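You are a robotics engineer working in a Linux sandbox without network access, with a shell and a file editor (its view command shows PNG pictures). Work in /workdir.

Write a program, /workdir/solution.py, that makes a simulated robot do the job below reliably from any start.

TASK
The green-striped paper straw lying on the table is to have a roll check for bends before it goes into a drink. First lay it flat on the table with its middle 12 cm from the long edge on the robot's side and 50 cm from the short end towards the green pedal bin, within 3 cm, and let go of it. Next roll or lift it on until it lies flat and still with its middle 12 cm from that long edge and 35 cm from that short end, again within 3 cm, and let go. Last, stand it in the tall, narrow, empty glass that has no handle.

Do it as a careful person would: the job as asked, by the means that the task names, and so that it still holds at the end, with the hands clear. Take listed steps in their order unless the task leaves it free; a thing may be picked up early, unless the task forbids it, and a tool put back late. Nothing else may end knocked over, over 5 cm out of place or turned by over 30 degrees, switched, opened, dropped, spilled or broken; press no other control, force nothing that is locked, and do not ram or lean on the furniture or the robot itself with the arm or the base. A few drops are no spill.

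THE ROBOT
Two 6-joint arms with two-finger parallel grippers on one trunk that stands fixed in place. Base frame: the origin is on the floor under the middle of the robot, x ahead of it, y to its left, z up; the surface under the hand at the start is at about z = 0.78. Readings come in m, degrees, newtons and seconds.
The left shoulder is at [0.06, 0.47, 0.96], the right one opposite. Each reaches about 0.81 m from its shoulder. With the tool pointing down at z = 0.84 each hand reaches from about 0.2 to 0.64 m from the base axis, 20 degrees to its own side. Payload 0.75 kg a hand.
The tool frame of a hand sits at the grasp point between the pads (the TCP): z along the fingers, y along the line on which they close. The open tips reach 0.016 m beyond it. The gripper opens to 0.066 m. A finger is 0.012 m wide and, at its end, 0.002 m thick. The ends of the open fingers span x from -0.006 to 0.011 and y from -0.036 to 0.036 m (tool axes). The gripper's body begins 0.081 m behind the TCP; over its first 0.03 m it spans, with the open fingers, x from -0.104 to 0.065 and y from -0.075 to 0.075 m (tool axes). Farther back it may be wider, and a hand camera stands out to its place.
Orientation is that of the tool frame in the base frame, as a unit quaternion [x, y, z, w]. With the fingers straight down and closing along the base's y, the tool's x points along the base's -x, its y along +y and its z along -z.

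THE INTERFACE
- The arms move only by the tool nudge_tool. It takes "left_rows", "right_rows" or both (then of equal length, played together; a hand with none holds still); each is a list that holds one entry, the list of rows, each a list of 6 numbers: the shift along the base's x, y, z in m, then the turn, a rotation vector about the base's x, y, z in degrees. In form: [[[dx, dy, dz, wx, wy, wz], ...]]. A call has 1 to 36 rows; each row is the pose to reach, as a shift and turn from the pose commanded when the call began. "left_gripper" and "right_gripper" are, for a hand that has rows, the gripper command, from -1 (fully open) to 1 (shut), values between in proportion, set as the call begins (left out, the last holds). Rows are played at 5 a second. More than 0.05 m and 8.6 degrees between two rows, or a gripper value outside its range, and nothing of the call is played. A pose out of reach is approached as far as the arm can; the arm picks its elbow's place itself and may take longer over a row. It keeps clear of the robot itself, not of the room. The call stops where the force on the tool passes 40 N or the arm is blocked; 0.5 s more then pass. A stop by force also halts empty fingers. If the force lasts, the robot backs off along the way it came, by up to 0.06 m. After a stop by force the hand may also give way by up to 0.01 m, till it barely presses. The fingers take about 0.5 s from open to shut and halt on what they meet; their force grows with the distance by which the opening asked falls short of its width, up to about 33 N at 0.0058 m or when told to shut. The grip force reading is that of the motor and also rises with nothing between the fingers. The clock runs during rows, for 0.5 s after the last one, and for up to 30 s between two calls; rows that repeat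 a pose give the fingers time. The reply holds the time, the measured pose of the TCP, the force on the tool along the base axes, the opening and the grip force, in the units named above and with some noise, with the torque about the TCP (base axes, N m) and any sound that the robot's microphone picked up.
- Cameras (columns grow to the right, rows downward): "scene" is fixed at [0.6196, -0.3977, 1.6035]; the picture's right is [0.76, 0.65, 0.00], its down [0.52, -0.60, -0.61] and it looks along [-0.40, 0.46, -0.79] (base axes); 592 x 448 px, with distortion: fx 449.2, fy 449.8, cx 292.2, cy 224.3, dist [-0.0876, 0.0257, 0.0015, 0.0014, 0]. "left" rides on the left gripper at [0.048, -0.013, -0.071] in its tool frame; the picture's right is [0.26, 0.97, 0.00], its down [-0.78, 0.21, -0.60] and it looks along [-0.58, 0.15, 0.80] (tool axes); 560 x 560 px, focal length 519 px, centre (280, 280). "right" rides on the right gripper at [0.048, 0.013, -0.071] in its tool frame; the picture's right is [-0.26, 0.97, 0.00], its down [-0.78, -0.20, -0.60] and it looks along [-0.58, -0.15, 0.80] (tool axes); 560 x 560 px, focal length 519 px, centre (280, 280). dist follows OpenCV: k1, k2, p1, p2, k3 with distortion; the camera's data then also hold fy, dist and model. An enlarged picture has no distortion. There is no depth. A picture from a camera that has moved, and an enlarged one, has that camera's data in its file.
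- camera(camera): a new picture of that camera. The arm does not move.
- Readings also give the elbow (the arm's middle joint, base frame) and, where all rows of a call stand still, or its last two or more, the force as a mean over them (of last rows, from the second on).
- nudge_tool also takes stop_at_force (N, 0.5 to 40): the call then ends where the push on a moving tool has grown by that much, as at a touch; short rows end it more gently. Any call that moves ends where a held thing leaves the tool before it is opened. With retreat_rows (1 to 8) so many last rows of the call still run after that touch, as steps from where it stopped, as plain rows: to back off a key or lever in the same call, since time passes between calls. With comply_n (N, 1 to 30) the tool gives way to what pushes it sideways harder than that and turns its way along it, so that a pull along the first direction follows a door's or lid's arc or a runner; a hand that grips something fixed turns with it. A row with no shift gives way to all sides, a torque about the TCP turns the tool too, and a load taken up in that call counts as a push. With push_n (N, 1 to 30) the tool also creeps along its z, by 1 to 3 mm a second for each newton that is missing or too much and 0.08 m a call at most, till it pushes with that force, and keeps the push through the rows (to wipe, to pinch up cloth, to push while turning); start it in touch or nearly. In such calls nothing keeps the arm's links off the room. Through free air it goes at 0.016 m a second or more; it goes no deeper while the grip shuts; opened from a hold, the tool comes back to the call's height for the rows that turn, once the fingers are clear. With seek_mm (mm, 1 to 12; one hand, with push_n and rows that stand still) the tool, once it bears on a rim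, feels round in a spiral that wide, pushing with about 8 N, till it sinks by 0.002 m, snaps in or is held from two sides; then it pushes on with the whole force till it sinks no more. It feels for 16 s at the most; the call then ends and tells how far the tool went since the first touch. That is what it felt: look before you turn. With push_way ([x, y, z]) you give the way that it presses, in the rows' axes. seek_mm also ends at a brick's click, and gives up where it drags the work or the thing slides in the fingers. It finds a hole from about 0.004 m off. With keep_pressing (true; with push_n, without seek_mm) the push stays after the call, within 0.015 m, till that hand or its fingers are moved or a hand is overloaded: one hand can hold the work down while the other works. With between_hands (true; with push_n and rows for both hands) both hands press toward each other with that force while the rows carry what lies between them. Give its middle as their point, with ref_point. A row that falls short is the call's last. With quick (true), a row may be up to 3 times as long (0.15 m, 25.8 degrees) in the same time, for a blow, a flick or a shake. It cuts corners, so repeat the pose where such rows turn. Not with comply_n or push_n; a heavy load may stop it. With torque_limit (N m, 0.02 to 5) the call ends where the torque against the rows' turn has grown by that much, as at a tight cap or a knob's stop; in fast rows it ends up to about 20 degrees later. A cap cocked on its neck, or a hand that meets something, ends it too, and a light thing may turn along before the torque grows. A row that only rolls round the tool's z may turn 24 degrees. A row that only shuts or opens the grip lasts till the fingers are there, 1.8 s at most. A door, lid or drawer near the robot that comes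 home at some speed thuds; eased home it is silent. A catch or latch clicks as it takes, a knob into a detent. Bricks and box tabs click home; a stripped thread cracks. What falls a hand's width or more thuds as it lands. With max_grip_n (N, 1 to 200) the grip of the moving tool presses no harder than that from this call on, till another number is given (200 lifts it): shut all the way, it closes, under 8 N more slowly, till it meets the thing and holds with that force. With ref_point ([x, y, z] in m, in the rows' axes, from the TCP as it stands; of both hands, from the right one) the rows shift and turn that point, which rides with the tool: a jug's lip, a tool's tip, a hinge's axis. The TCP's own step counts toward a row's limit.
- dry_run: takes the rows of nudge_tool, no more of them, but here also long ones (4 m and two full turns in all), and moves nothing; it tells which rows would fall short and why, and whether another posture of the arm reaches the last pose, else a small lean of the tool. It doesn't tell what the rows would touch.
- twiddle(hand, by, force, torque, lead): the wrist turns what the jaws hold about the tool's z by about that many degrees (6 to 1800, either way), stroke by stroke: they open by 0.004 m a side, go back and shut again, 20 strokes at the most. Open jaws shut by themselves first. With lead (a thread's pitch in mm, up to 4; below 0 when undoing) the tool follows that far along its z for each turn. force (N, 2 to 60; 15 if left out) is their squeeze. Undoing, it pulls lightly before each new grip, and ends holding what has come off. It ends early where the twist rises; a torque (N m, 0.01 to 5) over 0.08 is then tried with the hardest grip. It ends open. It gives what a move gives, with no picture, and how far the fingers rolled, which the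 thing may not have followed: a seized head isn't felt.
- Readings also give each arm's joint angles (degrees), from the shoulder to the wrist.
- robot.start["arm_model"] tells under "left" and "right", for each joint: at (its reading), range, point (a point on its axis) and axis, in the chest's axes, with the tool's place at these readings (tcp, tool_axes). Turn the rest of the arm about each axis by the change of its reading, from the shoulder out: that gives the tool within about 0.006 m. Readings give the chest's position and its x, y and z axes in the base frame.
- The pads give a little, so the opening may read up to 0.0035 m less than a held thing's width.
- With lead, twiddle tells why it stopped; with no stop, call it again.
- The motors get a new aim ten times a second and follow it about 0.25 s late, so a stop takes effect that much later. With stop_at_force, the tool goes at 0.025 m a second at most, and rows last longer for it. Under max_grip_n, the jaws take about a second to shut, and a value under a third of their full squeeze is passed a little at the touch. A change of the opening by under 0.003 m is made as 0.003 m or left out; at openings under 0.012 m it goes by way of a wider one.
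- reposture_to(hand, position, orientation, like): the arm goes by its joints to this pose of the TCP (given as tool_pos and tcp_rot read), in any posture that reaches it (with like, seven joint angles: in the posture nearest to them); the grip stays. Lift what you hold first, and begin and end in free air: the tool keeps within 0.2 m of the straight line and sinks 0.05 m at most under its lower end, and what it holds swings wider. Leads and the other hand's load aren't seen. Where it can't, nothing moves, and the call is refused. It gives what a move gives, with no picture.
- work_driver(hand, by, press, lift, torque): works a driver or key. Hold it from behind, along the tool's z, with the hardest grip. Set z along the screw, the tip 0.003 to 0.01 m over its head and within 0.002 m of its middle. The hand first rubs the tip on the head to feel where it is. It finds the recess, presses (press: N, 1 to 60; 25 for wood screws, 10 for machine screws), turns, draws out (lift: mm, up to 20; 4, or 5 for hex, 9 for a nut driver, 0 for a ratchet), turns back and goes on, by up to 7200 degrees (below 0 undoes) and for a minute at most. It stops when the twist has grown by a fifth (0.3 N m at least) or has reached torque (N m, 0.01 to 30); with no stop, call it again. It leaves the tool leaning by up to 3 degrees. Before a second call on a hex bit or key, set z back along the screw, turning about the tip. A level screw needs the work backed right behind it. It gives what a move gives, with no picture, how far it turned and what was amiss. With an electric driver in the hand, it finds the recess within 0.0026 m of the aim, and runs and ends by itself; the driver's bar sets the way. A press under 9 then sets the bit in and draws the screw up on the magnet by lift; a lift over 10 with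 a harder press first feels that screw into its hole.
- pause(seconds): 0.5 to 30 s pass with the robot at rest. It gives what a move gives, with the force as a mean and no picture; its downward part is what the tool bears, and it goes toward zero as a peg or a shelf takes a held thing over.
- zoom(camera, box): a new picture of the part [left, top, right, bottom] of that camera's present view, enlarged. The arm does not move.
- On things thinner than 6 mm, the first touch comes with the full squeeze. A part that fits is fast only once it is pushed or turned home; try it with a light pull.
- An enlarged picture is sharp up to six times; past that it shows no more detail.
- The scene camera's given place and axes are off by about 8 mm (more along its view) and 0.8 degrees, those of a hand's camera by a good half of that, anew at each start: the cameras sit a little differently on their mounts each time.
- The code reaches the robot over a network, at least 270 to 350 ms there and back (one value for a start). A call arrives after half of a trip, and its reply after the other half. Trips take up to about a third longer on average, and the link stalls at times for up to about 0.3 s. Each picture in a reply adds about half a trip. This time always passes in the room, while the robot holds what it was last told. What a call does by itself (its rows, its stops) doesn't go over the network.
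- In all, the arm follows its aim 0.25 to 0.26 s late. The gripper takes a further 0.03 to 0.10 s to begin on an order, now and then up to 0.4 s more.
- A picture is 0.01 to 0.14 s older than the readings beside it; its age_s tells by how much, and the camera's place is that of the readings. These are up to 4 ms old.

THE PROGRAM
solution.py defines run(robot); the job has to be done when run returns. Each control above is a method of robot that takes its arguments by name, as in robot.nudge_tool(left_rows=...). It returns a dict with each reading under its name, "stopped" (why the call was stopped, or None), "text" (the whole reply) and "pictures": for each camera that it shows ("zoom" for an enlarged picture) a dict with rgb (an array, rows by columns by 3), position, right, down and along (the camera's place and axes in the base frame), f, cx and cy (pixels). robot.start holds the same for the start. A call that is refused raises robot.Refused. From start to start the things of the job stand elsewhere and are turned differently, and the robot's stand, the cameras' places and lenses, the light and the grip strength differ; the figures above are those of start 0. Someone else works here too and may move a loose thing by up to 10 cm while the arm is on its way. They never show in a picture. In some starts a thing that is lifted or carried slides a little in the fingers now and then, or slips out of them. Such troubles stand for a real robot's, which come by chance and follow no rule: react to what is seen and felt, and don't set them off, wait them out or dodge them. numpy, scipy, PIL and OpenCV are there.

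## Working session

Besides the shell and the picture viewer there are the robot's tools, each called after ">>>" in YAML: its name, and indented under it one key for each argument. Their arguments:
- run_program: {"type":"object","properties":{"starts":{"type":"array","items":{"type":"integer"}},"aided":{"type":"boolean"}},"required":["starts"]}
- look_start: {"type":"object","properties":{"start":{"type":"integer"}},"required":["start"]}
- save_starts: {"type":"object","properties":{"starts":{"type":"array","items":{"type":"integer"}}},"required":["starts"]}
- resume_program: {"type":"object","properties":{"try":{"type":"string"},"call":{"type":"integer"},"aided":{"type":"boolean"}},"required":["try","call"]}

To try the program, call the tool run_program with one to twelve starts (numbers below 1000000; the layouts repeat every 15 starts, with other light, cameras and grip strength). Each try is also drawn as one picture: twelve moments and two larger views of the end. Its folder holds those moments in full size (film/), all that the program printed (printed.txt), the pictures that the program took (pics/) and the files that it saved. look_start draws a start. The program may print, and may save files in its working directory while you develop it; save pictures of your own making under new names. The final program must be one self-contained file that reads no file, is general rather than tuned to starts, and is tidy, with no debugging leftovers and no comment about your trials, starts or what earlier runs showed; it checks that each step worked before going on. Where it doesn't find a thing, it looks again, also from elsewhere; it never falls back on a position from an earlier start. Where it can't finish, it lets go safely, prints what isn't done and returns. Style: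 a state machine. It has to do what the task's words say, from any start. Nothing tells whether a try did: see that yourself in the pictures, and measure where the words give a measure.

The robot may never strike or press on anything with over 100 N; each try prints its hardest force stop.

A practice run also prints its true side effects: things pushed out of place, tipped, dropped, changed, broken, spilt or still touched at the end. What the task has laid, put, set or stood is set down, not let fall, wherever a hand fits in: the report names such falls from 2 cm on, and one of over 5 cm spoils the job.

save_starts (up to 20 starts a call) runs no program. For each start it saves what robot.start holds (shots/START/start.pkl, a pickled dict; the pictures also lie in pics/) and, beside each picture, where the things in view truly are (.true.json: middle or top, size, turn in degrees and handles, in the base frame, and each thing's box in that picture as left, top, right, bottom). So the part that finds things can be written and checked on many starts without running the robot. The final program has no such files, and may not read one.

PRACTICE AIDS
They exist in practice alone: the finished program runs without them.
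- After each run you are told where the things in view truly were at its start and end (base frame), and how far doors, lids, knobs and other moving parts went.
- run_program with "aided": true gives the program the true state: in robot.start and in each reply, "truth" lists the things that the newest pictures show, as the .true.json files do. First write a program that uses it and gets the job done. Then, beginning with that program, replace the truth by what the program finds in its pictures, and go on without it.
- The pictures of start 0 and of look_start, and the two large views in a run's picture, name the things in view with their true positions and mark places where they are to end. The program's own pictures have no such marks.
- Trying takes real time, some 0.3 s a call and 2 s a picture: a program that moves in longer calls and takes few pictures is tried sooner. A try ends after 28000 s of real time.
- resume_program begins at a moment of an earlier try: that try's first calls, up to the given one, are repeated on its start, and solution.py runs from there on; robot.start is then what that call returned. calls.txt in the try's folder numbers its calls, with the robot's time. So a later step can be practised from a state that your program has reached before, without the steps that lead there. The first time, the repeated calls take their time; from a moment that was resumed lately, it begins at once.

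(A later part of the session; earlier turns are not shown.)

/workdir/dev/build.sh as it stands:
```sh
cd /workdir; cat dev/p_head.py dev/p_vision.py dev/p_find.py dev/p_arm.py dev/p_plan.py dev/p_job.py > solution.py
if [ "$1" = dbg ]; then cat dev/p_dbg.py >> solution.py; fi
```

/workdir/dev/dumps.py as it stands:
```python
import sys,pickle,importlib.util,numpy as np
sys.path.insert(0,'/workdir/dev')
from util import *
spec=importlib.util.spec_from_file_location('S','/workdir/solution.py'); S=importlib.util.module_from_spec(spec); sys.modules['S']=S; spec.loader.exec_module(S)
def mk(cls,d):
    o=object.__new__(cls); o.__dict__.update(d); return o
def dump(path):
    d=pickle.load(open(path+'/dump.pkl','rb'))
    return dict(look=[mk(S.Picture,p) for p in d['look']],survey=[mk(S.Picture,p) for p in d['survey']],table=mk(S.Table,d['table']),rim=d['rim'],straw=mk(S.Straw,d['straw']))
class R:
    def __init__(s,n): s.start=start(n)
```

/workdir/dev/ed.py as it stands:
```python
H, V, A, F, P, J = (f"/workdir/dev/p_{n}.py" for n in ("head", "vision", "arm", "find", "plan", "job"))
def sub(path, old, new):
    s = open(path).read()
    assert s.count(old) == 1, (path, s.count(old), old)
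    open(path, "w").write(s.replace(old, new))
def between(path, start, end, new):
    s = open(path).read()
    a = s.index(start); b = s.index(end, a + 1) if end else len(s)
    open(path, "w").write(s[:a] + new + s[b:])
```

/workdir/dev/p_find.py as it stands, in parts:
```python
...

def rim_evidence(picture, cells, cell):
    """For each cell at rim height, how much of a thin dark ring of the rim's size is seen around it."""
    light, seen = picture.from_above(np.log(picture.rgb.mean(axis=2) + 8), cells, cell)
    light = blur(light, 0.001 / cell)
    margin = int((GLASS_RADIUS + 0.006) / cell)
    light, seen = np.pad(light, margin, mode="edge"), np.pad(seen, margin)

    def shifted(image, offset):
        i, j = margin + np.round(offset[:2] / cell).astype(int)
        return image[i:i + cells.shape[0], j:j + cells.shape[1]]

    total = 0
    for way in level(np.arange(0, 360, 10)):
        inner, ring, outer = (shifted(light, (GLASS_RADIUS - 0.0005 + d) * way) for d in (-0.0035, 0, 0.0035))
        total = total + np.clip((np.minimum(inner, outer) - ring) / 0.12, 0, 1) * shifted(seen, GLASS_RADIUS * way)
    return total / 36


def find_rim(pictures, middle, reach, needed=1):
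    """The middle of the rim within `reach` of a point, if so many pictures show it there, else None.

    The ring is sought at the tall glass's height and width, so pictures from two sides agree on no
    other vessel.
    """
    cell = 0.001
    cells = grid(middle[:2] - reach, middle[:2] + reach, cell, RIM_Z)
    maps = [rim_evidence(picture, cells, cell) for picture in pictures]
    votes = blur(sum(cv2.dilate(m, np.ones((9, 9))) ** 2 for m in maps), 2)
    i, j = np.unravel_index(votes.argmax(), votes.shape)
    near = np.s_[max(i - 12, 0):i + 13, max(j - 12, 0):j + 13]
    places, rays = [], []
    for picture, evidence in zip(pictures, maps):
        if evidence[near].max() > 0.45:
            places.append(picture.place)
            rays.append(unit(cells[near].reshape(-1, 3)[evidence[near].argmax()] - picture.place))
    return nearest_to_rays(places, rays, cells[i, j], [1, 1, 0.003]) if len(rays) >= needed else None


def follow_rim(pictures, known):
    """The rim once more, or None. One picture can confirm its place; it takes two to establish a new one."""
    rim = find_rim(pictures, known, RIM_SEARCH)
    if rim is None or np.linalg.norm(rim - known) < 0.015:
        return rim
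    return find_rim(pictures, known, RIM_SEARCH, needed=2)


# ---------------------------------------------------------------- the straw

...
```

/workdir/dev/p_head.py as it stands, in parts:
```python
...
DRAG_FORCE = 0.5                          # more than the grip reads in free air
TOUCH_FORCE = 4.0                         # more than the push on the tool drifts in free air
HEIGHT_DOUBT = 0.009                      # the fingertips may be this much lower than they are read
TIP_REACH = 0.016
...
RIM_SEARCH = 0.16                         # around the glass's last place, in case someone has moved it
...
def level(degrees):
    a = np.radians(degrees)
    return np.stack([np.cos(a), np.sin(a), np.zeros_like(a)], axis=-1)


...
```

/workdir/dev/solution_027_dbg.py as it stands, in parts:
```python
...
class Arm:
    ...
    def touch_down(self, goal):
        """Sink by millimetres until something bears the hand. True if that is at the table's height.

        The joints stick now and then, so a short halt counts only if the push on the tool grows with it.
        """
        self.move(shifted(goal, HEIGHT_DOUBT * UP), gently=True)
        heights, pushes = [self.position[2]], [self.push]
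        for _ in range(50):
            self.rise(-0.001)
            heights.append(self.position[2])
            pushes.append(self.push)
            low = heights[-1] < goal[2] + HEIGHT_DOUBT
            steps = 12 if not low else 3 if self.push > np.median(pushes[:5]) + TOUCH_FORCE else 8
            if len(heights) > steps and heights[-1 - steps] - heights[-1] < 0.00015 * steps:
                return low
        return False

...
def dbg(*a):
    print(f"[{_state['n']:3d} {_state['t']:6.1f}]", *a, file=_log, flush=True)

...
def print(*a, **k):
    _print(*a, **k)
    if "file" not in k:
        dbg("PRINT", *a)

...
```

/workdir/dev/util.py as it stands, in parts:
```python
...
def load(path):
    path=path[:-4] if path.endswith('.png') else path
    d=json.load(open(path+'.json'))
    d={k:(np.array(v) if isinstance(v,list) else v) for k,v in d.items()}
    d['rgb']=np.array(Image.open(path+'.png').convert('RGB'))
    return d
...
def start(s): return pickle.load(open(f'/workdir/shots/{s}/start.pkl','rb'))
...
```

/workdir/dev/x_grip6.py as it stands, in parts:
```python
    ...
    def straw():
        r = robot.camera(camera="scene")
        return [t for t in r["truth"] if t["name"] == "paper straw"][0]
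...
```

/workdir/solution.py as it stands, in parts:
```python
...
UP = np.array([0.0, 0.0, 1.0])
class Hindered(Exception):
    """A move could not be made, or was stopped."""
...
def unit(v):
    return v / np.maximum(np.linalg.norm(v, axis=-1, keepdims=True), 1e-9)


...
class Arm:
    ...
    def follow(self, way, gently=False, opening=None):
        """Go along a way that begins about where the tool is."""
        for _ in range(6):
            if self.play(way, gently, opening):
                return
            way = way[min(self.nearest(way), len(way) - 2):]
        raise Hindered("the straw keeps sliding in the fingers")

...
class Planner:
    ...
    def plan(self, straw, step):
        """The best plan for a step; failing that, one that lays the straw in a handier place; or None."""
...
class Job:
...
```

```bash
cd /workdir; cat dev/creeps.py; python3 dev/creeps.py 28 38 | head -30 | cut -c1-400
```

```text
import sys,glob,re
import numpy as np
for run in sys.argv[1].split(','):
  for d in sorted(glob.glob(f'/workdir/runs/{int(run):03d}_*'),key=lambda d:int(d.split('start')[1])):
    if sys.argv[2:] and d.split('start')[1] not in sys.argv[2:]: continue
    seq=[];state='';pz=0;line=''
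    for l in open(d+'/dbg.txt'):
        if '== ' in l: state=l.split('== ')[1].split()[0]
        m=re.search(r'\[ *(\d+) +([\d.]+)\] +([lr]) n=(\d+) d=\[(.*?)\] g=(\S+) -> \[(.*?)\] h=(\S+) t=(\S+) roll=(\S+) w=(\S+) gf=(\S+) F=\[(.*?)\](.*)',l)
        if not m: continue
        n,tt,side,rows,dd,g,pos,h,t,roll,w,gf,F,rest=m.groups()
        dd=[float(v) for v in dd.split()]; z=float(pos.split()[2])*1000; fz=float(F.split(',')[2])
        if rows=='1' and dd[2]==-0.001 and not any(dd[:2]):
            if not line: line=f'{d.split("_")[-1]} #{n} {state} {side} t{float(t):.0f} z{pz:.1f}(F{pf:.0f}):'
            line+=f' {pz-z:.1f}'
        elif line:
            if line.count(' ')>5 and (g!='None' and float(g)>0.5 or state=='lay'): print(line,f'z{pz:.1f}(F{pf:.0f})', f'drag {gf}' if state!='lay' else '')
            line=''
        pz=z;pf=fz
start38 #44 pick l t-10 z805.0(F5): 1.6 0.8 1.1 0.9 1.4 0.3 1.0 0.9 0.1 0.0 0.0 z796.9(F15) drag 6.1
start38 #86 lay l t-10 z805.8(F5): 1.4 2.2 1.1 0.3 1.0 1.3 0.9 0.6 0.4 0.3 0.0 0.0 z796.3(F11) 
start38 #134 pick r t0 z804.4(F5): 0.5 1.0 0.4 1.2 1.2 1.9 0.0 0.0 0.0 z798.2(F11) drag 5.6
start38 #255 pick r t-10 z807.1(F4): 0.3 1.1 1.2 0.9 0.5 1.7 0.5 1.9 0.1 0.0 0.0 z798.9(F10) drag 4.6
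start38 #307 lay r t-10 z804.1(F6): 1.0 0.8 2.1 1.7 0.2 0.1 0.0 z798.2(F11) 
start38 #356 pick r t-10 z804.5(F6): 3.1 0.5 0.7 1.2 0.3 0.0 0.1 z798.6(F10) drag 1.1
start38 #457 pick r t-10 z804.3(F6): 2.9 0.4 0.3 0.4 1.4 0.2 0.1 0.0 0.0 z798.6(F11) drag 0.7
start38 #571 pick r t-10 z805.3(F4): 0.5 0.7 0.5 0.1 2.4 0.3 0.4 1.2 0.3 0.2 0.0 0.0 z798.7(F10) drag 1.3
start38 #682 pick r t-10 z804.9(F5): 2.8 0.4 1.4 0.5 0.7 0.4 0.1 0.0 0.0 z798.6(F12) drag 2.1
start38 #793 pick r t10 z808.4(F4): 0.5 1.5 1.9 0.4 0.9 1.0 0.5 1.3 0.4 0.0 0.1 0.0 z799.9(F11) drag 2.0
start38 #889 pick r t10 z806.1(F4): 0.9 1.5 0.3 1.5 0.4 0.2 0.4 1.0 0.0 0.0 0.0 z799.9(F9) drag 1.2
start38 #986 pick r t-0 z804.5(F6): 2.1 1.9 1.1 0.5 0.7 0.0 0.1 0.0 z798.1(F12) drag 1.5
start38 #1096 pick r t-10 z804.7(F4): 1.7 1.1 0.6 1.2 1.3 0.0 0.1 0.0 z798.7(F11) drag 1.1
```

```bash
cd /workdir; cat > dev/t14.py <<'EOF'
# all creeping sequences: final push, and the longest stall before the final one with its push
import sys,glob,re
import numpy as np
fin=[];mid=[];air=[]
for d in sorted(glob.glob('/workdir/runs/02[5-9]_*')+glob.glob('/workdir/runs/03*_*')):
    try: L=open(d+'/dbg.txt')
    except: continue
    seq=[];state='';prev=None
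    for l in L:
        if '== ' in l: state=l.split('== ')[1].split()[0]
        m=re.search(r'\[ *(\d+) +([\d.]+)\] +([lr]) n=(\d+) d=\[(.*?)\] g=(\S+) -> \[(.*?)\] h=(\S+) t=(\S+) roll=(\S+) w=(\S+) gf=(\S+) F=\[(.*?)\](.*)',l)
        if not m: continue
        n,tt,side,rows,dd,g,pos,h,t,roll,w,gf,F,rest=m.groups()
        dd=[float(v) for v in dd.split()]; z=float(pos.split()[2])*1000; fz=float(F.split(',')[2])
        if rows=='1' and dd[2]==-0.001 and not any(dd[:2]):
            if not seq: seq=[prev]; n0=n; st=state
            seq.append((z,fz))
        elif seq:
            a=np.array(seq); fin.append((a[-1,1],d.split('/')[-1],n0,st,a))
            air+=[a[k,1] for k in range(1,len(a)) if a[k,0]>a[-1,0]+1.5]
            seq=[]
        prev=(z,fz)
fin.sort(key=lambda f:f[0])
print(len(fin),'final push pct',np.percentile([f[0] for f in fin],[0,2,10,50,90,100]))
print('air push pct',np.percentile(air,[0,2,10,50,90,98,100]))
for f in fin[:10]: print(f[1:4],' '.join(f'{z:.1f}/{p:.0f}' for z,p in f[4]))
EOF
python3 dev/t14.py
```

```text
182 final push pct [ 2.3    8.162  9.1   10.9   12.79  20.1  ]
air push pct [-2.2  2.6  3.9  4.9  5.8  6.4  7.3]
('028_start38', '191', 'lay') 810.5/-2 810.4/-1 810.6/-2 810.6/0 810.5/-0 810.5/-1 810.4/1 810.3/0 810.2/1 810.1/2 809.9/2 809.8/2 809.6/2
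('025_start0', '29', 'pick') 801.9/3 800.5/3 800.5/4 798.2/4 798.2/3 798.2/4 797.9/4 797.0/5 796.1/4 795.9/8 795.8/9 795.8/7
('027_start41', '60', 'lay') 805.7/6 804.1/5 802.2/6 800.6/4 800.4/5 799.9/6 798.3/5 798.0/5 796.5/6 796.1/5 795.8/9 795.7/2 795.7/3 795.7/5 795.7/5 795.7/7 795.7/8
('026_start21', '29', 'pick') 803.7/4 803.3/3 803.1/3 802.3/4 802.3/4 802.2/7 802.2/8
('025_start6', '98', 'pick') 802.7/3 801.2/4 800.2/3 800.0/6 800.2/9 800.3/8
('027_start36', '30', 'pick') 803.9/3 803.5/4 803.3/4 803.0/4 802.7/4 802.6/5 802.6/6 802.6/8
('025_start25', '167', 'lay') 805.7/4 805.5/4 804.2/5 804.5/4 802.9/4 802.8/5 801.5/5 800.7/6 799.7/5 799.0/4 797.7/5 796.8/5 796.3/7 796.6/5 796.4/8 796.4/8 796.4/8
('025_start29', '190', 'lay') 804.8/3 805.1/5 804.1/4 803.3/5 802.1/4 801.1/4 800.1/4 799.6/5 799.6/4 799.5/7 799.7/7 799.6/8
('026_start24', '130', 'lay') 806.0/4 804.6/5 804.6/4 804.0/4 803.8/5 802.9/5 801.8/5 800.8/5 799.5/6 799.4/7 799.6/8 799.5/9
('025_start25', '31', 'pick') 804.4/2 804.4/4 803.7/4 803.5/5 802.5/5 802.3/5 800.9/5 799.9/4 797.0/3 796.9/5 796.9/6 797.0/5 796.8/6 796.6/7 796.6/9
```

```bash
cd /workdir; cat > /tmp/e.py <<'EOF'
import sys; sys.path.insert(0,'/workdir/dev')
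from ed import *
sub(H,'''TOUCH_FORCE = 4.0                         # more than the push on the tool drifts in free air
''','''JOINT_FRICTION = 7.0                      # more than the push on a sinking tool reads in free air
TOUCH_FORCE = 4.0                         # more than that reading drifts
''')
sub(A,'''            steps = 12 if not low else 3 if self.push > np.median(pushes[:5]) + TOUCH_FORCE else 8
            if len(heights) > steps and heights[-1 - steps] - heights[-1] < 0.00015 * steps:
                return low
''','''            steps = 3 if low and self.push > np.median(pushes[:5]) + TOUCH_FORCE else 8
            halted = len(heights) > steps and heights[-1 - steps] - heights[-1] < 0.00015 * steps
            if halted and self.push > JOINT_FRICTION:
                return low
''')
sub(F,'def find_rim(pictures, middle, reach, needed=1):','def find_rim(pictures, middle, reach, needed=1, least=CLEAR_RIM):')
sub(F,'evidence[near].max() > 0.45','evidence[near].max() > least')
between(F,'def follow_rim(','# ---------------------------------------------------------------- the straw','''def follow_rim(pictures, known):
    """The rim once more, or None. One faint picture can confirm its place; a new place takes two clear ones."""
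    rim = find_rim(pictures, known, RIM_SEARCH, least=FAINT_RIM)
    if rim is not None and np.linalg.norm(rim - known) < 0.015:
        return rim
    return find_rim(pictures, known, RIM_SEARCH, needed=2)


''')
sub(F,'''def rim_evidence(''','''FAINT_RIM, CLEAR_RIM = 0.27, 0.45    # shares of the whole ring


def rim_evidence(''')
EOF
python3 /tmp/e.py; sh dev/build.sh dbg; cat dev/t12.py | head -50; cat dev/t13.py | head -40
```

```text
# cache of calibrated pictures that have the rim in view
from dumps import *
from S import *
import glob,os
from multiprocessing import Pool
def job(d):
    s=int(d.split('start')[1]); T=truth(s); D=dump(f'dumps/{s%15}')
    gs=np.array([grain(p) for p in D['survey']+D['look'][:1]])
    known=((D['table'].measure(TABLE_CELLS).min(-1)>0)*gs.sum(0)/np.maximum((gs!=0).sum(0),1)).astype(np.float32)
    rim=np.array([*T['tall glass']['centre'][:2],0.93]); out=[]; seen=[]
    for f in sorted(glob.glob(d+'/pics/*.png')):
        cam=f[:-4].split('_')[-1]
        if cam=='scene': continue
        P=Picture(load(f),'scene' if cam=='zoom' else cam)
        if not (P.contains(P.project(rim),30) and (rim-P.place)@P.axes[:,2]>0.1 and P.place[2]>1.0): continue
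        if cam=='zoom':
            if sum(o[1].camera=='scene' for o in out)>=2: continue
        elif any(np.linalg.norm(P.place-q)<0.03 for q in seen): continue
        seen.append(P.place)
        if cam!='zoom' and not calibrate([P],known): continue
        P.rgb=P.rgb.astype(np.uint8); out.append((f,P,rim))
    return [(f,P.__dict__,r) for f,P,r in out]
if __name__=='__main__':
    ds=[d for r in ('025','026','027','028') for d in glob.glob(f'/workdir/runs/{r}_*')]
    with Pool(4) as p: res=sum(p.map(job,ds),[])
    pickle.dump(res,open('/tmp/rims.pkl','wb')); print(len(res))
from dumps import *
from S import *
import S
res=pickle.load(open('/tmp/rims.pkl','rb'))
def ev(picture,cells,cell,px=0,scale=0.12,bright=0,stretch=True,base=0.0035):
    light, seen = picture.from_above(np.log(picture.rgb.mean(axis=2) + 8), cells, cell)
    light = blur(light, 0.001 / cell)
    margin = int((GLASS_RADIUS + 0.016) / cell)
    light, seen = np.pad(light, margin, mode="edge"), np.pad(seen, margin)
    def sh(image, offset):
        i, j = margin + np.round(offset[:2] / cell).astype(int)
        return image[i:i + cells.shape[0], j:j + cells.shape[1]]
    mid=cells.mean(axis=(0,1)); view=unit(mid-picture.place); total=0
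    for way in level(np.arange(0,360,10)):
        w=np.hypot(1,(way@view)/view[2]) if stretch else 1
        w=np.clip(px*picture.pixel_size(mid)*w,base,0.014) if px else min(base*w,0.014)
        inner, ring, outer = (sh(light, (GLASS_RADIUS - 0.0005 + d) * way) for d in (-w, 0, w))
        r=np.minimum(inner,outer)-ring
        if bright: r=np.maximum(r,bright*(ring-np.maximum(inner,outer)))
        total=total+np.clip(r/scale,0,1)*sh(seen,GLASS_RADIUS*way)
    return total/36
V={'old':dict(stretch=False),'str':{},'px3':dict(px=3),'px4':dict(px=4),'px4 s.07':dict(px=4,scale=.07),'px3 s.07':dict(px=3,scale=.07),'px4 s.07 b.5':dict(px=4,scale=.07,bright=.5),'px3 s.07 b1':dict(px=3,scale=.07,bright=1)}
out={k:[] for k in V}; info=[]
for f,d,rim in res:
    P=mk(Picture,d); P.rgb=P.rgb.astype(np.float32)
    cells=grid(rim[:2]-0.16,rim[:2]+0.16,0.001,RIM_Z); dist=np.linalg.norm(cells-rim,axis=-1)
    el=np.degrees(np.arcsin(-unit(rim-P.place)[2])); info.append((P.camera=='scene',el,'38' in f))
    for k,kw in V.items():
        e=ev(P,cells,0.001,**kw); near=dist<0.02
        out[k].append((e[near].max(),e[dist>0.035].max(),dist[near][e[near].argmax()]))
info=np.array(info); pickle.dump((info,out),open('/tmp/ev.pkl','wb'))
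for name,m in (('scene',info[:,0]==1),('hand steep',(info[:,0]==0)&(info[:,1]>35)),('hand flat',(info[:,0]==0)&(info[:,1]<=35)),('38 hand',(info[:,0]==0)&(info[:,2]==1))):
    print(name,m.sum())
    for k in V:
        a=np.array(out[k])[m]
        print(f'  {k:14s} true p10/25/50',np.percentile(a[:,0],[10,25,50]).round(2),'false p50/95/max',np.percentile(a[:,1],[50,95,100]).round(2),'win',(a[:,0]>a[:,1]).mean().round(2),'above all false',(a[:,0]>np.array(out[k])[:,1].max()).mean().round(2),'err90',np.percentile(a[a[:,0]>a[:,1],2],90).round(4))
```

```bash
cd /workdir/dev; ls /tmp/rims.pkl; cat dumps.py | head -30; cat > t15.py <<'EOF'
from dumps import *
from S import *
res=pickle.load(open('/tmp/rims.pkl','rb'))
rng=np.random.default_rng(0)
rows=[]
for f,d,rim in res:
    P=mk(Picture,d); P.rgb=P.rgb.astype(np.float32)
    a=follow_rim([P],rim)
    wrong=rim+level(rng.uniform(0,360))*rng.uniform(0.03,0.1)
    b=follow_rim([P],wrong)
    rows.append((P.camera=='scene','38' in f,a is not None,np.linalg.norm((a-rim)[:2]) if a is not None else np.nan,b is not None))
r=np.array(rows,float)
for n,m in (('scene',r[:,0]==1),('hand',r[:,0]==0),('38 hand',(r[:,0]==0)&(r[:,1]==1))):
    print(n,m.sum(),'accepted',r[m,2].mean().round(2),'err',np.nanpercentile(r[m,3],[50,90,100]).round(4),'false confirm',r[m,4].sum())
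EOF
python3 t15.py
```

```text
/tmp/rims.pkl
import sys,pickle,importlib.util,numpy as np
sys.path.insert(0,'/workdir/dev')
from util import *
spec=importlib.util.spec_from_file_location('S','/workdir/solution.py'); S=importlib.util.module_from_spec(spec); sys.modules['S']=S; spec.loader.exec_module(S)
def mk(cls,d):
    o=object.__new__(cls); o.__dict__.update(d); return o
def dump(path):
    d=pickle.load(open(path+'/dump.pkl','rb'))
    return dict(look=[mk(S.Picture,p) for p in d['look']],survey=[mk(S.Picture,p) for p in d['survey']],table=mk(S.Table,d['table']),rim=d['rim'],straw=mk(S.Straw,d['straw']))
class R:
    def __init__(s,n): s.start=start(n)
scene 66 accepted 0.68 err [0.0085 0.013  0.0149] false confirm 1.0
hand 188 accepted 0.94 err [0.003  0.0064 0.0102] false confirm 0.0
38 hand 21 accepted 0.9 err [0.0022 0.0052 0.0064] false confirm 0.0
```

>>> run_program:
  starts: [38,202,219]
  aided: true

```text
start 38: the program ran to its end; ended at 381 s after 257 calls; force stops 0; side effects: none; picture: runs/030_start38/film.png
truly, at the start (base frame, m): paper straw middle [0.405, 0.245, 0.783], turned -90.0 degrees; table front strip top [0.325, 0.3, 0.78], turned -90.0 degrees; tall glass top [0.308, -0.174, 0.794], turned 73.0 degrees; tall glass middle [0.308, -0.174, 0.855], turned 73.0 degrees; artificial flower bunch middle [0.594, 0.107, 0.877], turned -90.0 degrees; woven flower basket middle [0.607, 0.115, 0.826], turned -90.0 degrees; teaspoon middle [0.54, -0.258, 0.787], turned 5.0 degrees; dial middle [0.54, -0.358, 0.828], turned to 0.0 degrees (shut 0.0, open 355.0); spoon middle [0.57, -0.088, 0.789], turned -4.0 degrees; kitchen timer middle [0.54, -0.358, 0.797], turned -90.0 degrees; clear plastic tub middle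 [0.6, 0.3, 0.812], turned -88.0 degrees; coconut jelly middle [0.599, 0.3, 0.79]; bar spoon middle [0.61, -0.213, 0.784], turned -2.0 degrees; serving spoon middle [0.6, -0.153, 0.791], turned 3.0 degrees
truly, at the end (base frame, m): paper straw middle [0.308, -0.176, 0.893], turned -71.0 degrees; table front strip top [0.325, 0.3, 0.78], turned -90.0 degrees; tall glass top [0.308, -0.174, 0.794], turned 73.0 degrees; dial middle [0.54, -0.358, 0.828], turned to 0.0 degrees (shut 0.0, open 355.0); tall glass middle [0.308, -0.174, 0.855], turned 73.0 degrees; kitchen timer middle [0.54, -0.358, 0.797], turned -90.0 degrees
truly, parts that move: dial turns from 0 (shut) to 355 (open) degrees: 0 at the start, 0 to 0 on the way, 0 at the end
Done: the straw lies 11.9 cm from the edge, 50.0 cm from the end.
Done: the straw lies 12.6 cm from the edge, 36.2 cm from the end.
Done: the straw stands in the glass.

start 202: the program ran to its end; ended at 331 s after 241 calls; force stops 0; side effects: none; picture: runs/030_start202/film.png
truly, at the start (base frame, m): paper straw middle [0.414, 0.243, 0.783], turned -90.0 degrees; table front strip top [0.375, 0.35, 0.78], turned -90.0 degrees; tall glass top [0.406, -0.189, 0.794], turned 159.0 degrees; tall glass middle [0.406, -0.189, 0.855], turned 159.0 degrees; dial middle [0.59, -0.292, 0.828], turned to 0.0 degrees (shut 0.0, open 355.0); teaspoon middle [0.59, -0.192, 0.787], turned 5.0 degrees; kitchen timer middle [0.59, -0.292, 0.797], turned -90.0 degrees; spoon middle [0.62, -0.022, 0.789], turned -4.0 degrees; bar spoon middle [0.66, -0.147, 0.784], turned -2.0 degrees; serving spoon middle [0.65, -0.087, 0.791], turned 3.0 degrees; artificial flower bunch middle [0.644, 0.157, 0.877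], turned -90.0 degrees; woven flower basket middle [0.657, 0.165, 0.826], turned -90.0 degrees; ice cube middle [0.772, -0.017, 0.796], turned -145.0 degrees
truly, at the end (base frame, m): paper straw middle [0.399, -0.206, 0.891], turned 47.0 degrees; table front strip top [0.375, 0.35, 0.78], turned -90.0 degrees; tall glass top [0.406, -0.189, 0.794], turned 159.0 degrees; tall glass middle [0.406, -0.189, 0.855], turned 159.0 degrees; dial middle [0.59, -0.292, 0.828], turned to 0.0 degrees (shut 0.0, open 355.0); kitchen timer middle [0.59, -0.292, 0.797], turned -90.0 degrees
truly, parts that move: dial turns from 0 (shut) to 355 (open) degrees: 0 at the start, 0 to 0 on the way, 0 at the end
Done: the straw lies 12.0 cm from the edge, 49.9 cm from the end.
Done: the straw lies 11.9 cm from the edge, 35.1 cm from the end.
Done: the straw stands in the glass.

start 219: the program ran to its end; ended at 355 s after 249 calls; force stops 0; side effects: none; picture: runs/030_start219/film.png
truly, at the start (base frame, m): paper straw middle [0.42, 0.108, 0.783], turned -90.0 degrees; table front strip top [0.375, 0.3, 0.78], turned -90.0 degrees; tall glass top [0.456, -0.153, 0.794], turned 111.0 degrees; tall glass middle [0.456, -0.153, 0.855], turned 111.0 degrees; dial middle [0.59, -0.344, 0.828], turned to 0.0 degrees (shut 0.0, open 355.0); kitchen timer middle [0.59, -0.344, 0.797], turned -90.0 degrees; teaspoon middle [0.59, -0.244, 0.787], turned 5.0 degrees; bar spoon middle [0.66, -0.199, 0.784], turned -2.0 degrees; spoon middle [0.62, -0.074, 0.789], turned -4.0 degrees; serving spoon middle [0.65, -0.139, 0.791], turned 3.0 degrees; artificial flower bunch middle [0.644, 0.108, 0.877], turned -90.0 degrees
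truly, at the end (base frame, m): paper straw middle [0.457, -0.155, 0.893], turned 176.0 degrees; table front strip top [0.375, 0.3, 0.78], turned -90.0 degrees; tall glass top [0.456, -0.153, 0.794], turned 111.0 degrees; dial middle [0.59, -0.344, 0.828], turned to 0.0 degrees (shut 0.0, open 355.0); tall glass middle [0.456, -0.153, 0.855], turned 111.0 degrees; kitchen timer middle [0.59, -0.344, 0.797], turned -90.0 degrees
truly, parts that move: dial turns from 0 (shut) to 355 (open) degrees: 0 at the start, 0 to 0 on the way, 0 at the end
Done: the straw lies 12.4 cm from the edge, 50.0 cm from the end.
Done: the straw lies 12.1 cm from the edge, 34.6 cm from the end.
Done: the straw stands in the glass.
```

```bash
cd /workdir; ls runs | tail -8; python3 dev/summ.py 30; cp solution.py dev/solution_030_dbg.py; ls runs | grep -c .
```

```text
027_start45
027_start46
028_start14
028_start17
028_start38
030_start202
030_start219
030_start38
s38 L8: SUR0 LOO15 l/0.03/-10 PIC20 LAY70 (true 11.3,49.9 z0.783 age1) LOO92 "lies 11.9, 50.0" r/-0.06/-10 PIC99 LAY146 (true 11.8,36.1 z0.783 age1) LOO165 "lies 12.6, 36.2" r/-0.072/0 PIC182 STA219 LOO235 "stands in the glass."
s202 L7: SUR0 LOO16 l/0.0/0 PIC21 LAY80 (true 11.7,50.2 z0.783 age6) LOO102 "lies 12.0, 49.9" l/0.072/10 PIC110 LAY144 (true 11.6,35.1 z0.783 age6) LOO167 "lies 11.9, 35.1" r/0.072/10 PIC175 STA214 LOO230 "stands in the glass."
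s219 L9: SUR0 LOO15 l/-0.072/-10 PIC20 LAY67 (true 12.0,50.5 z0.783 age6) LOO92 "lies 12.4, 50.0" l/0.072/20 PIC99 LAY147 (true 11.8,35.0 z0.783 age3) LOO170 "lies 12.1, 34.6" r/-0.072/0 PIC178 STA228 LOO242 "stands in the glass."
136
```

View /workdir/runs/030_start38/film.png

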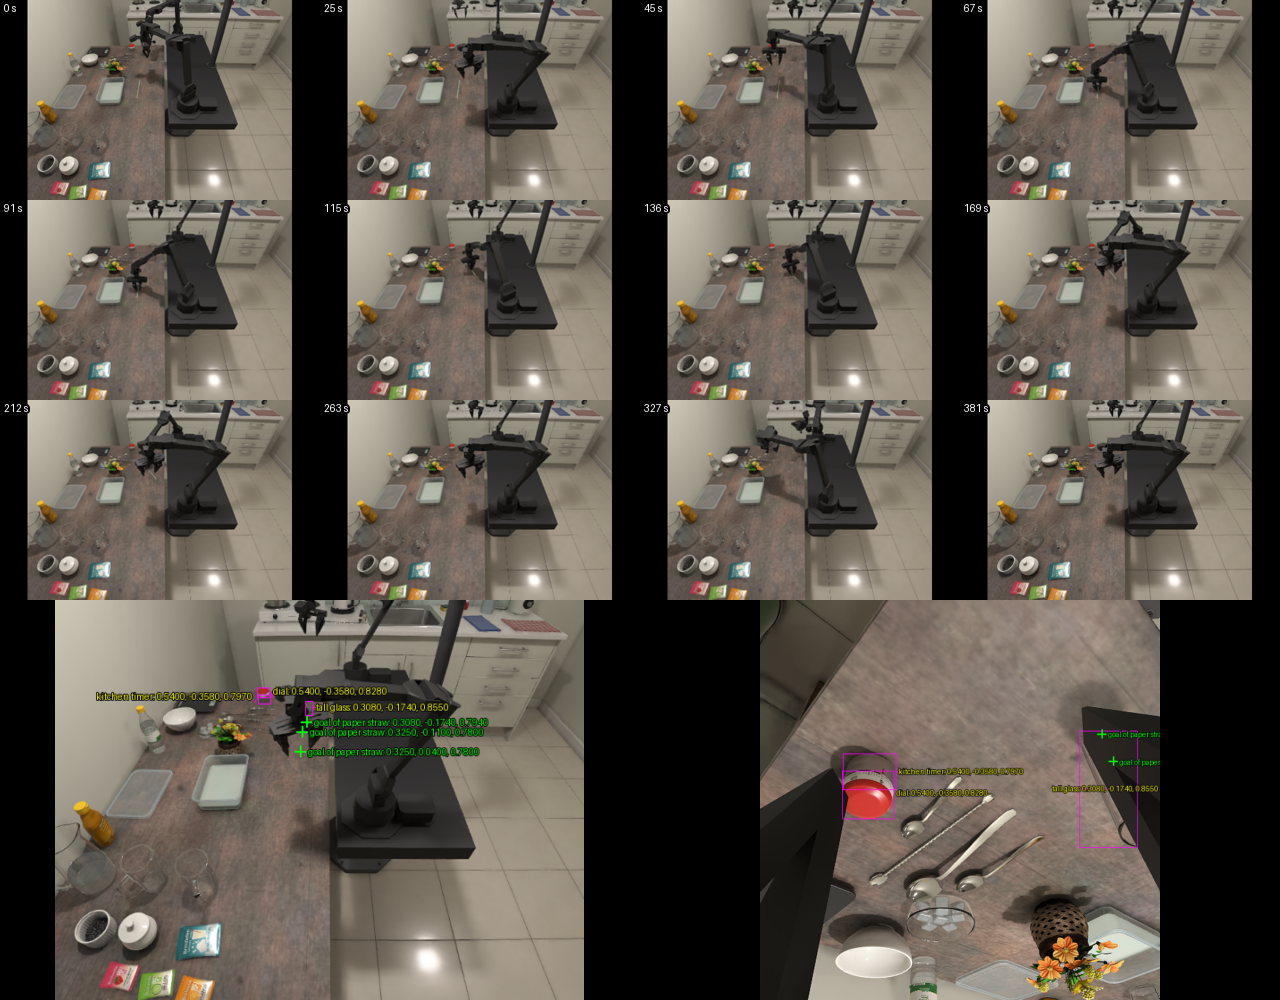

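```bash
cd /workdir; cat > dev/mkinj.py <<'EOF'
# builds a practice-only solution.py with faults injected; usage: mkinj.py start:scenario ...
import sys,json,glob,subprocess
table={}
for a in sys.argv[1:]:
    s,sc=a.split(':')
    f=(glob.glob(f'/workdir/shots/{s}/pics/000_scene.json')+glob.glob(f'/workdir/runs/*_start{s}/pics/000_scene.json'))[0]
    table[sc+'#'+s]=json.load(open(f))['position']
subprocess.run('sh /workdir/dev/build.sh dbg',shell=True)
open('/workdir/solution.py','a').write(f'\n_SCEN={table!r}\n'+open('/workdir/dev/p_inj.py').read())
EOF
cat > dev/p_inj.py <<'EOF'

# ---- fault injection (practice only)
_todo = set()
def _once(name):
    if name in _todo:
        _todo.discard(name); dbg("PRINT INJECT", name); return True

def _drop(arm):
    arm.robot.nudge_tool(**{arm.side + "_rows": [[[0] * 6] * 3], arm.side + "_gripper": 0.3})
    arm.reading = arm.robot.nudge_tool(**{arm.side + "_rows": [[[0] * 6] * 3], arm.side + "_gripper": 0.85})
    raise Hindered("what was held has left the tool")

_lay, _stand, _pick, _look, _lower = Job.lay, Job.stand, Job.pick, Job.look, Job.lower_to
def lay(self):
    if _once(f"droplay{self.step}"):
        self.plan.arm.follow(self.plan.way[:13], gently=True); _drop(self.plan.arm)
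    if _once(f"slide{self.step}"):
        self.held = self.held + 0.018 * unit(self.held[1] - self.held[0])
    return _lay(self)
def stand(self):
    for name, k in (("dropup", 6), ("dropturn", 20), ("dropover", 40)):
        if _once(name):
            self.plan.arm.follow(self.plan.way[:k], gently=True); _drop(self.plan.arm)
    if _once("slide2"):
        self.held = self.held + 0.015 * unit(self.held[1] - self.held[0])
    if _once("glassstand"):
        shift = np.array([0.04, 0.05, 0])
        self.rim = self.rim + shift
        self.plan.way[:, :3] += np.clip(np.linspace(-0.4, 1, len(self.plan.way)), 0, 1)[:, None] * shift
    return _stand(self)
def pick(self):
    way = self.straw.way; side = np.cross(UP, way)
    for name, shift in (("far", 0.08 * side), ("near", 0.017 * side), ("along", 0.045 * way), ("mid", -0.035 * side)):
        if _once(f"{name}{self.step}"):
            self.straw.ends = self.straw.ends + shift
            self.plan = self.planner.plan(self.straw, self.step)
    if _once(f"glasspick{self.step}"):
        self.rim = self.rim + np.array([0.0, -0.07, 0])
    return _pick(self)
def look(self):
    if _once(f"glasslook{self.step}"):
        self.rim = self.rim + np.array([0.05, -0.08, 0])
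    return _look(self)
Job.lay, Job.stand, Job.pick, Job.look = lay, stand, pick, look

_run2 = run
def run(robot):
    here = np.array(robot.start["pictures"]["scene"]["position"])
    for name, place in _SCEN.items():
        if np.abs(here - place).max() < 0.002:
            _todo.update(name.split("#")[0].split(","))
    _run2(robot)
EOF
python3 dev/mkinj.py 0:droplay0,dropup 1:droplay1,dropturn 2:dropover 3:far0,near1,along2 4:along0,mid1,glassstand 5:slide0,slide1,slide2,glasslook1 7:glasspick0,near2,dropturn 9:along1,far2,dropup; python3 -c "import ast;ast.parse(open('solution.py').read())"; rm -f dbg.txt
```

```text
(no output)
```

>>> run_program:
  starts: [0,1,2,3,4,5,7,9]
  aided: true

```text
start 0: the program ran to its end; ended at 423 s after 324 calls; force stops 0; side effects: none; picture: runs/031_start0/film.png
truly, at the start (base frame, m): paper straw middle [0.44, 0.128, 0.783], turned -90.0 degrees; table front strip top [0.325, 0.35, 0.78], turned -90.0 degrees; tall glass middle [0.35, -0.155, 0.855], turned -70.0 degrees; artificial flower bunch middle [0.594, 0.158, 0.877], turned -90.0 degrees; woven flower basket middle [0.607, 0.165, 0.826], turned -90.0 degrees; clear plastic tub middle [0.6, 0.35, 0.812], turned -88.0 degrees; coconut jelly middle [0.599, 0.35, 0.79]; spoon middle [0.57, -0.092, 0.789], turned -4.0 degrees; teaspoon middle [0.54, -0.262, 0.787], turned 5.0 degrees; dial middle [0.54, -0.362, 0.828], turned to 0.0 degrees (shut 0.0, open 355.0)
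truly, at the end (base frame, m): paper straw middle [0.332, -0.155, 0.891], turned -13.0 degrees; table front strip top [0.325, 0.35, 0.78], turned -90.0 degrees; tall glass top [0.35, -0.155, 0.794], turned -70.0 degrees; dial middle [0.54, -0.362, 0.828], turned to 0.0 degrees (shut 0.0, open 355.0); kitchen timer middle [0.54, -0.362, 0.797], turned -90.0 degrees; tall glass middle [0.35, -0.155, 0.855], turned -70.0 degrees; clear plastic tub middle [0.6, 0.35, 0.812], turned -88.0 degrees; coconut jelly middle [0.599, 0.35, 0.79]
truly, parts that move: dial turns from 0 (shut) to 355 (open) degrees: 0 at the start, 0 to 0 on the way, 0 at the end
LAY: what was held has left the tool
Done: the straw lies 12.2 cm from the edge, 49.8 cm from the end.
Done: the straw lies 12.1 cm from the edge, 34.1 cm from the end.
STAND: what was held has left the tool
Done: the straw stands in the glass.

start 1: the program ran to its end; ended at 507 s after 372 calls; force stops 0; side effects: none; picture: runs/031_start1/film.png
truly, at the start (base frame, m): paper straw middle [0.432, 0.273, 0.783], turned -90.0 degrees; table front strip top [0.375, 0.35, 0.78], turned -90.0 degrees; tall glass middle [0.36, -0.192, 0.855], turned 126.0 degrees; artificial flower bunch middle [0.644, 0.157, 0.877], turned -90.0 degrees
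truly, at the end (base frame, m): paper straw middle [0.359, -0.191, 0.893], turned 72.0 degrees; table front strip top [0.375, 0.35, 0.78], turned -90.0 degrees; tall glass top [0.36, -0.192, 0.794], turned 126.0 degrees; tall glass middle [0.36, -0.192, 0.855], turned 126.0 degrees; dial middle [0.59, -0.366, 0.828], turned to 0.0 degrees (shut 0.0, open 355.0); kitchen timer middle [0.59, -0.366, 0.797], turned -90.0 degrees
truly, parts that move: dial turns from 0 (shut) to 355 (open) degrees: 0 at the start, 0 to 0 on the way, 0 at the end
Done: the straw lies 12.1 cm from the edge, 49.6 cm from the end.
LAY: what was held has left the tool
Done: the straw lies 12.1 cm from the edge, 34.6 cm from the end.
STAND: what was held has left the tool
Done: the straw stands in the glass.

start 2: the program ran to its end; ended at 295 s after 217 calls; force stops 0; side effects: none; picture: runs/031_start2/film.png
truly, at the start (base frame, m): paper straw middle [0.373, 0.083, 0.783], turned -90.0 degrees; tall glass middle [0.393, -0.282, 0.855], turned -74.0 degrees; artificial flower bunch middle [0.594, 0.057, 0.877], turned -90.0 degrees; woven flower basket middle [0.607, 0.065, 0.826], turned -90.0 degrees; clear plastic tub middle [0.6, 0.25, 0.812], turned -88.0 degrees; spoon middle [0.6, -0.17, 0.789], turned -4.0 degrees; coconut jelly middle [0.599, 0.25, 0.79]; teaspoon middle [0.57, -0.34, 0.787], turned 5.0 degrees; dial middle [0.57, -0.44, 0.828], turned to 0.0 degrees (shut 0.0, open 355.0); serving spoon middle [0.63, -0.235, 0.791], turned 3.0 degrees; bar spoon middle [0.64, -0.295, 0.784], turned -2.0 degrees
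truly, at the end (base frame, m): paper straw middle [0.384, -0.287, 0.888], turned 31.0 degrees; table front strip top [0.325, 0.25, 0.78], turned -90.0 degrees; tall glass middle [0.393, -0.282, 0.855], turned -74.0 degrees; dial middle [0.57, -0.44, 0.828], turned to 0.0 degrees (shut 0.0, open 355.0); kitchen timer middle [0.57, -0.44, 0.797], turned -90.0 degrees; glass mug middle [0.562, 0.682, 0.846], turned 110.0 degrees; teaspoon middle [0.57, -0.34, 0.787], turned 5.0 degrees
truly, parts that move: dial turns from 0 (shut) to 355 (open) degrees: 0 at the start, 0 to 0 on the way, 0 at the end
Done: the straw lies 11.9 cm from the edge, 49.9 cm from the end.
Done: the straw lies 12.2 cm from the edge, 35.0 cm from the end.
STAND: what was held has left the tool
Done: the straw stands in the glass.

start 3: the program ran to its end; ended at 317 s after 235 calls; force stops 0; side effects: none; picture: runs/031_start3/film.png
truly, at the start (base frame, m): paper straw middle [0.451, 0.21, 0.783], turned -90.0 degrees; table front strip top [0.375, 0.35, 0.78], turned -90.0 degrees; tall glass middle [0.453, -0.167, 0.855], turned -106.0 degrees; artificial flower bunch middle [0.644, 0.158, 0.877], turned -90.0 degrees; woven flower basket middle [0.657, 0.165, 0.826], turned -90.0 degrees; clear plastic tub middle [0.65, 0.35, 0.812], turned -88.0 degrees; coconut jelly middle [0.649, 0.35, 0.79]; teaspoon middle [0.619, -0.24, 0.787], turned 5.0 degrees; spoon middle [0.649, -0.07, 0.789], turned -4.0 degrees; dial middle [0.619, -0.34, 0.828], turned to 0.0 degrees (shut 0.0, open 355.0); kitchen timer middle [0.619, -0.34, 0.797], turned -90.0 degrees; serving spoon middle [0.679, -0.135, 0.791], turned 3.0 degrees; bar spoon middle [0.689, -0.195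, 0.784], turned -2.0 degrees
truly, at the end (base frame, m): paper straw middle [0.444, -0.181, 0.891], turned 39.0 degrees; table front strip top [0.375, 0.35, 0.78], turned -90.0 degrees; tall glass top [0.453, -0.167, 0.794], turned -106.0 degrees; tall glass middle [0.453, -0.167, 0.855], turned -106.0 degrees; dial middle [0.619, -0.34, 0.828], turned to 0.0 degrees (shut 0.0, open 355.0)
truly, parts that move: dial turns from 0 (shut) to 355 (open) degrees: 0 at the start, 0 to 0 on the way, 0 at the end
PICK: the straw has been moved
Done: the straw lies 11.9 cm from the edge, 49.5 cm from the end.
Done: the straw lies 11.9 cm from the edge, 35.2 cm from the end.
PICK: the straw is not where it was
Done: the straw stands in the glass.

start 4: the program ran to its end; ended at 404 s after 289 calls; force stops 0; side effects: none; picture: runs/031_start4/film.png
truly, at the start (base frame, m): paper straw middle [0.298, 0.106, 0.783], turned -90.0 degrees; tall glass middle [0.372, -0.247, 0.855], turned 100.0 degrees; artificial flower bunch middle [0.594, 0.108, 0.877], turned -90.0 degrees; woven flower basket middle [0.607, 0.115, 0.826], turned -90.0 degrees; clear plastic tub middle [0.6, 0.3, 0.812], turned -88.0 degrees; coconut jelly middle [0.599, 0.3, 0.79]; teaspoon middle [0.54, -0.32, 0.787], turned 5.0 degrees; dial middle [0.54, -0.42, 0.828], turned to 0.0 degrees (shut 0.0, open 355.0); spoon middle [0.57, -0.15, 0.789], turned -4.0 degrees
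truly, at the end (base frame, m): paper straw middle [0.387, -0.238, 0.891], turned -151.0 degrees; table front strip top [0.325, 0.3, 0.78], turned -90.0 degrees; tall glass top [0.372, -0.247, 0.794], turned 100.0 degrees; tall glass middle [0.372, -0.247, 0.855], turned 100.0 degrees; dial middle [0.54, -0.42, 0.828], turned to 0.0 degrees (shut 0.0, open 355.0); kitchen timer middle [0.54, -0.42, 0.797], turned -90.0 degrees; teaspoon middle [0.54, -0.32, 0.787], turned 5.0 degrees; clear plastic tub middle [0.6, 0.3, 0.812], turned -88.0 degrees; coconut jelly middle [0.599, 0.3, 0.79]
truly, parts that move: dial turns from 0 (shut) to 355 (open) degrees: 0 at the start, 0 to 0 on the way, 0 at the end
PICK: the straw has been moved
Done: the straw lies 12.1 cm from the edge, 49.7 cm from the end.
PICK: the straw has been moved
Done: the straw lies 12.0 cm from the edge, 34.6 cm from the end.
Done: the straw stands in the glass.

start 5: the program ran to its end; ended at 319 s after 233 calls; force stops 0; side effects: none; picture: runs/031_start5/film.png
truly, at the start (base frame, m): paper straw middle [0.438, 0.217, 0.783], turned -90.0 degrees; table front strip top [0.425, 0.35, 0.78], turned -90.0 degrees; tall glass top [0.496, -0.122, 0.794], turned -129.0 degrees; tall glass middle [0.496, -0.122, 0.855], turned -129.0 degrees; artificial flower bunch middle [0.694, 0.157, 0.877], turned -90.0 degrees; woven flower basket middle [0.707, 0.165, 0.826], turned -90.0 degrees; clear plastic tub middle [0.7, 0.35, 0.812], turned -88.0 degrees; coconut jelly middle [0.699, 0.35, 0.79]
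truly, at the end (base frame, m): paper straw middle [0.479, -0.13, 0.891], turned -172.0 degrees; table front strip top [0.425, 0.35, 0.78], turned -90.0 degrees; tall glass top [0.496, -0.122, 0.794], turned -129.0 degrees; dial middle [0.64, -0.379, 0.828], turned to 0.0 degrees (shut 0.0, open 355.0)
truly, parts that move: dial turns from 0 (shut) to 355 (open) degrees: 0 at the start, 0 to 0 on the way, 0 at the end
Done: the straw lies 11.9 cm from the edge, 49.8 cm from the end.
Done: the straw lies 12.0 cm from the edge, 35.3 cm from the end.
Done: the straw stands in the glass.

start 7: the program ran to its end; ended at 478 s after 342 calls; force stops 0; side effects: none; picture: runs/031_start7/film.png
truly, at the start (base frame, m): paper straw middle [0.414, 0.243, 0.783], turned -90.0 degrees; table front strip top [0.375, 0.35, 0.78], turned -90.0 degrees; tall glass middle [0.406, -0.189, 0.855], turned 159.0 degrees; artificial flower bunch middle [0.644, 0.157, 0.877], turned -90.0 degrees; woven flower basket middle [0.657, 0.165, 0.826], turned -90.0 degrees; clear plastic tub middle [0.65, 0.35, 0.812], turned -88.0 degrees; coconut jelly middle [0.649, 0.35, 0.79]
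truly, at the end (base frame, m): paper straw middle [0.391, -0.183, 0.891], turned 146.0 degrees; table front strip top [0.375, 0.35, 0.78], turned -90.0 degrees; tall glass top [0.406, -0.189, 0.794], turned 159.0 degrees; tall glass middle [0.406, -0.189, 0.855], turned 159.0 degrees; dial middle [0.59, -0.292, 0.828], turned to 0.0 degrees (shut 0.0, open 355.0); kitchen timer middle [0.59, -0.292, 0.797], turned -90.0 degrees
truly, parts that move: dial turns from 0 (shut) to 355 (open) degrees: 0 at the start, 0 to 0 on the way, 0 at the end
PICK: the glass has been moved
Done: the straw lies 12.0 cm from the edge, 49.6 cm from the end.
Done: the straw lies 11.9 cm from the edge, 35.1 cm from the end.
STAND: what was held has left the tool
Done: the straw stands in the glass.

start 9: the program ran to its end; ended at 511 s after 352 calls; force stops 0; side effects: none; picture: runs/031_start9/film.png
truly, at the start (base frame, m): paper straw middle [0.42, 0.108, 0.783], turned -90.0 degrees; table front strip top [0.375, 0.3, 0.78], turned -90.0 degrees; tall glass middle [0.456, -0.153, 0.855], turned 111.0 degrees; artificial flower bunch middle [0.644, 0.108, 0.877], turned -90.0 degrees; woven flower basket middle [0.657, 0.115, 0.826], turned -90.0 degrees; dial middle [0.59, -0.344, 0.828], turned to 0.0 degrees (shut 0.0, open 355.0); teaspoon middle [0.59, -0.244, 0.787], turned 5.0 degrees; kitchen timer middle [0.59, -0.344, 0.797], turned -90.0 degrees; spoon middle [0.62, -0.074, 0.789], turned -4.0 degrees; clear plastic tub middle [0.65, 0.3, 0.812], turned -88.0 degrees; coconut jelly middle [0.649, 0.3, 0.79]; bar spoon middle [0.66, -0.199, 0.784], turned -2.0 degrees; serving spoon middle [0.65, -0.139, 0.791], turned 3.0 degrees
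truly, at the end (base frame, m): paper straw middle [0.449, -0.169, 0.891], turned 65.0 degrees; table front strip top [0.375, 0.3, 0.78], turned -90.0 degrees; tall glass top [0.456, -0.153, 0.794], turned 111.0 degrees; dial middle [0.59, -0.344, 0.828], turned to 0.0 degrees (shut 0.0, open 355.0); tall glass middle [0.456, -0.153, 0.855], turned 111.0 degrees; kitchen timer middle [0.59, -0.344, 0.797], turned -90.0 degrees
truly, parts that move: dial turns from 0 (shut) to 355 (open) degrees: 0 at the start, 0 to 0 on the way, 0 at the end
Done: the straw lies 12.0 cm from the edge, 50.1 cm from the end.
PICK: the straw has been moved
Done: the straw lies 12.0 cm from the edge, 34.6 cm from the end.
PICK: the straw has been moved
STAND: what was held has left the tool
Done: the straw stands in the glass.
```

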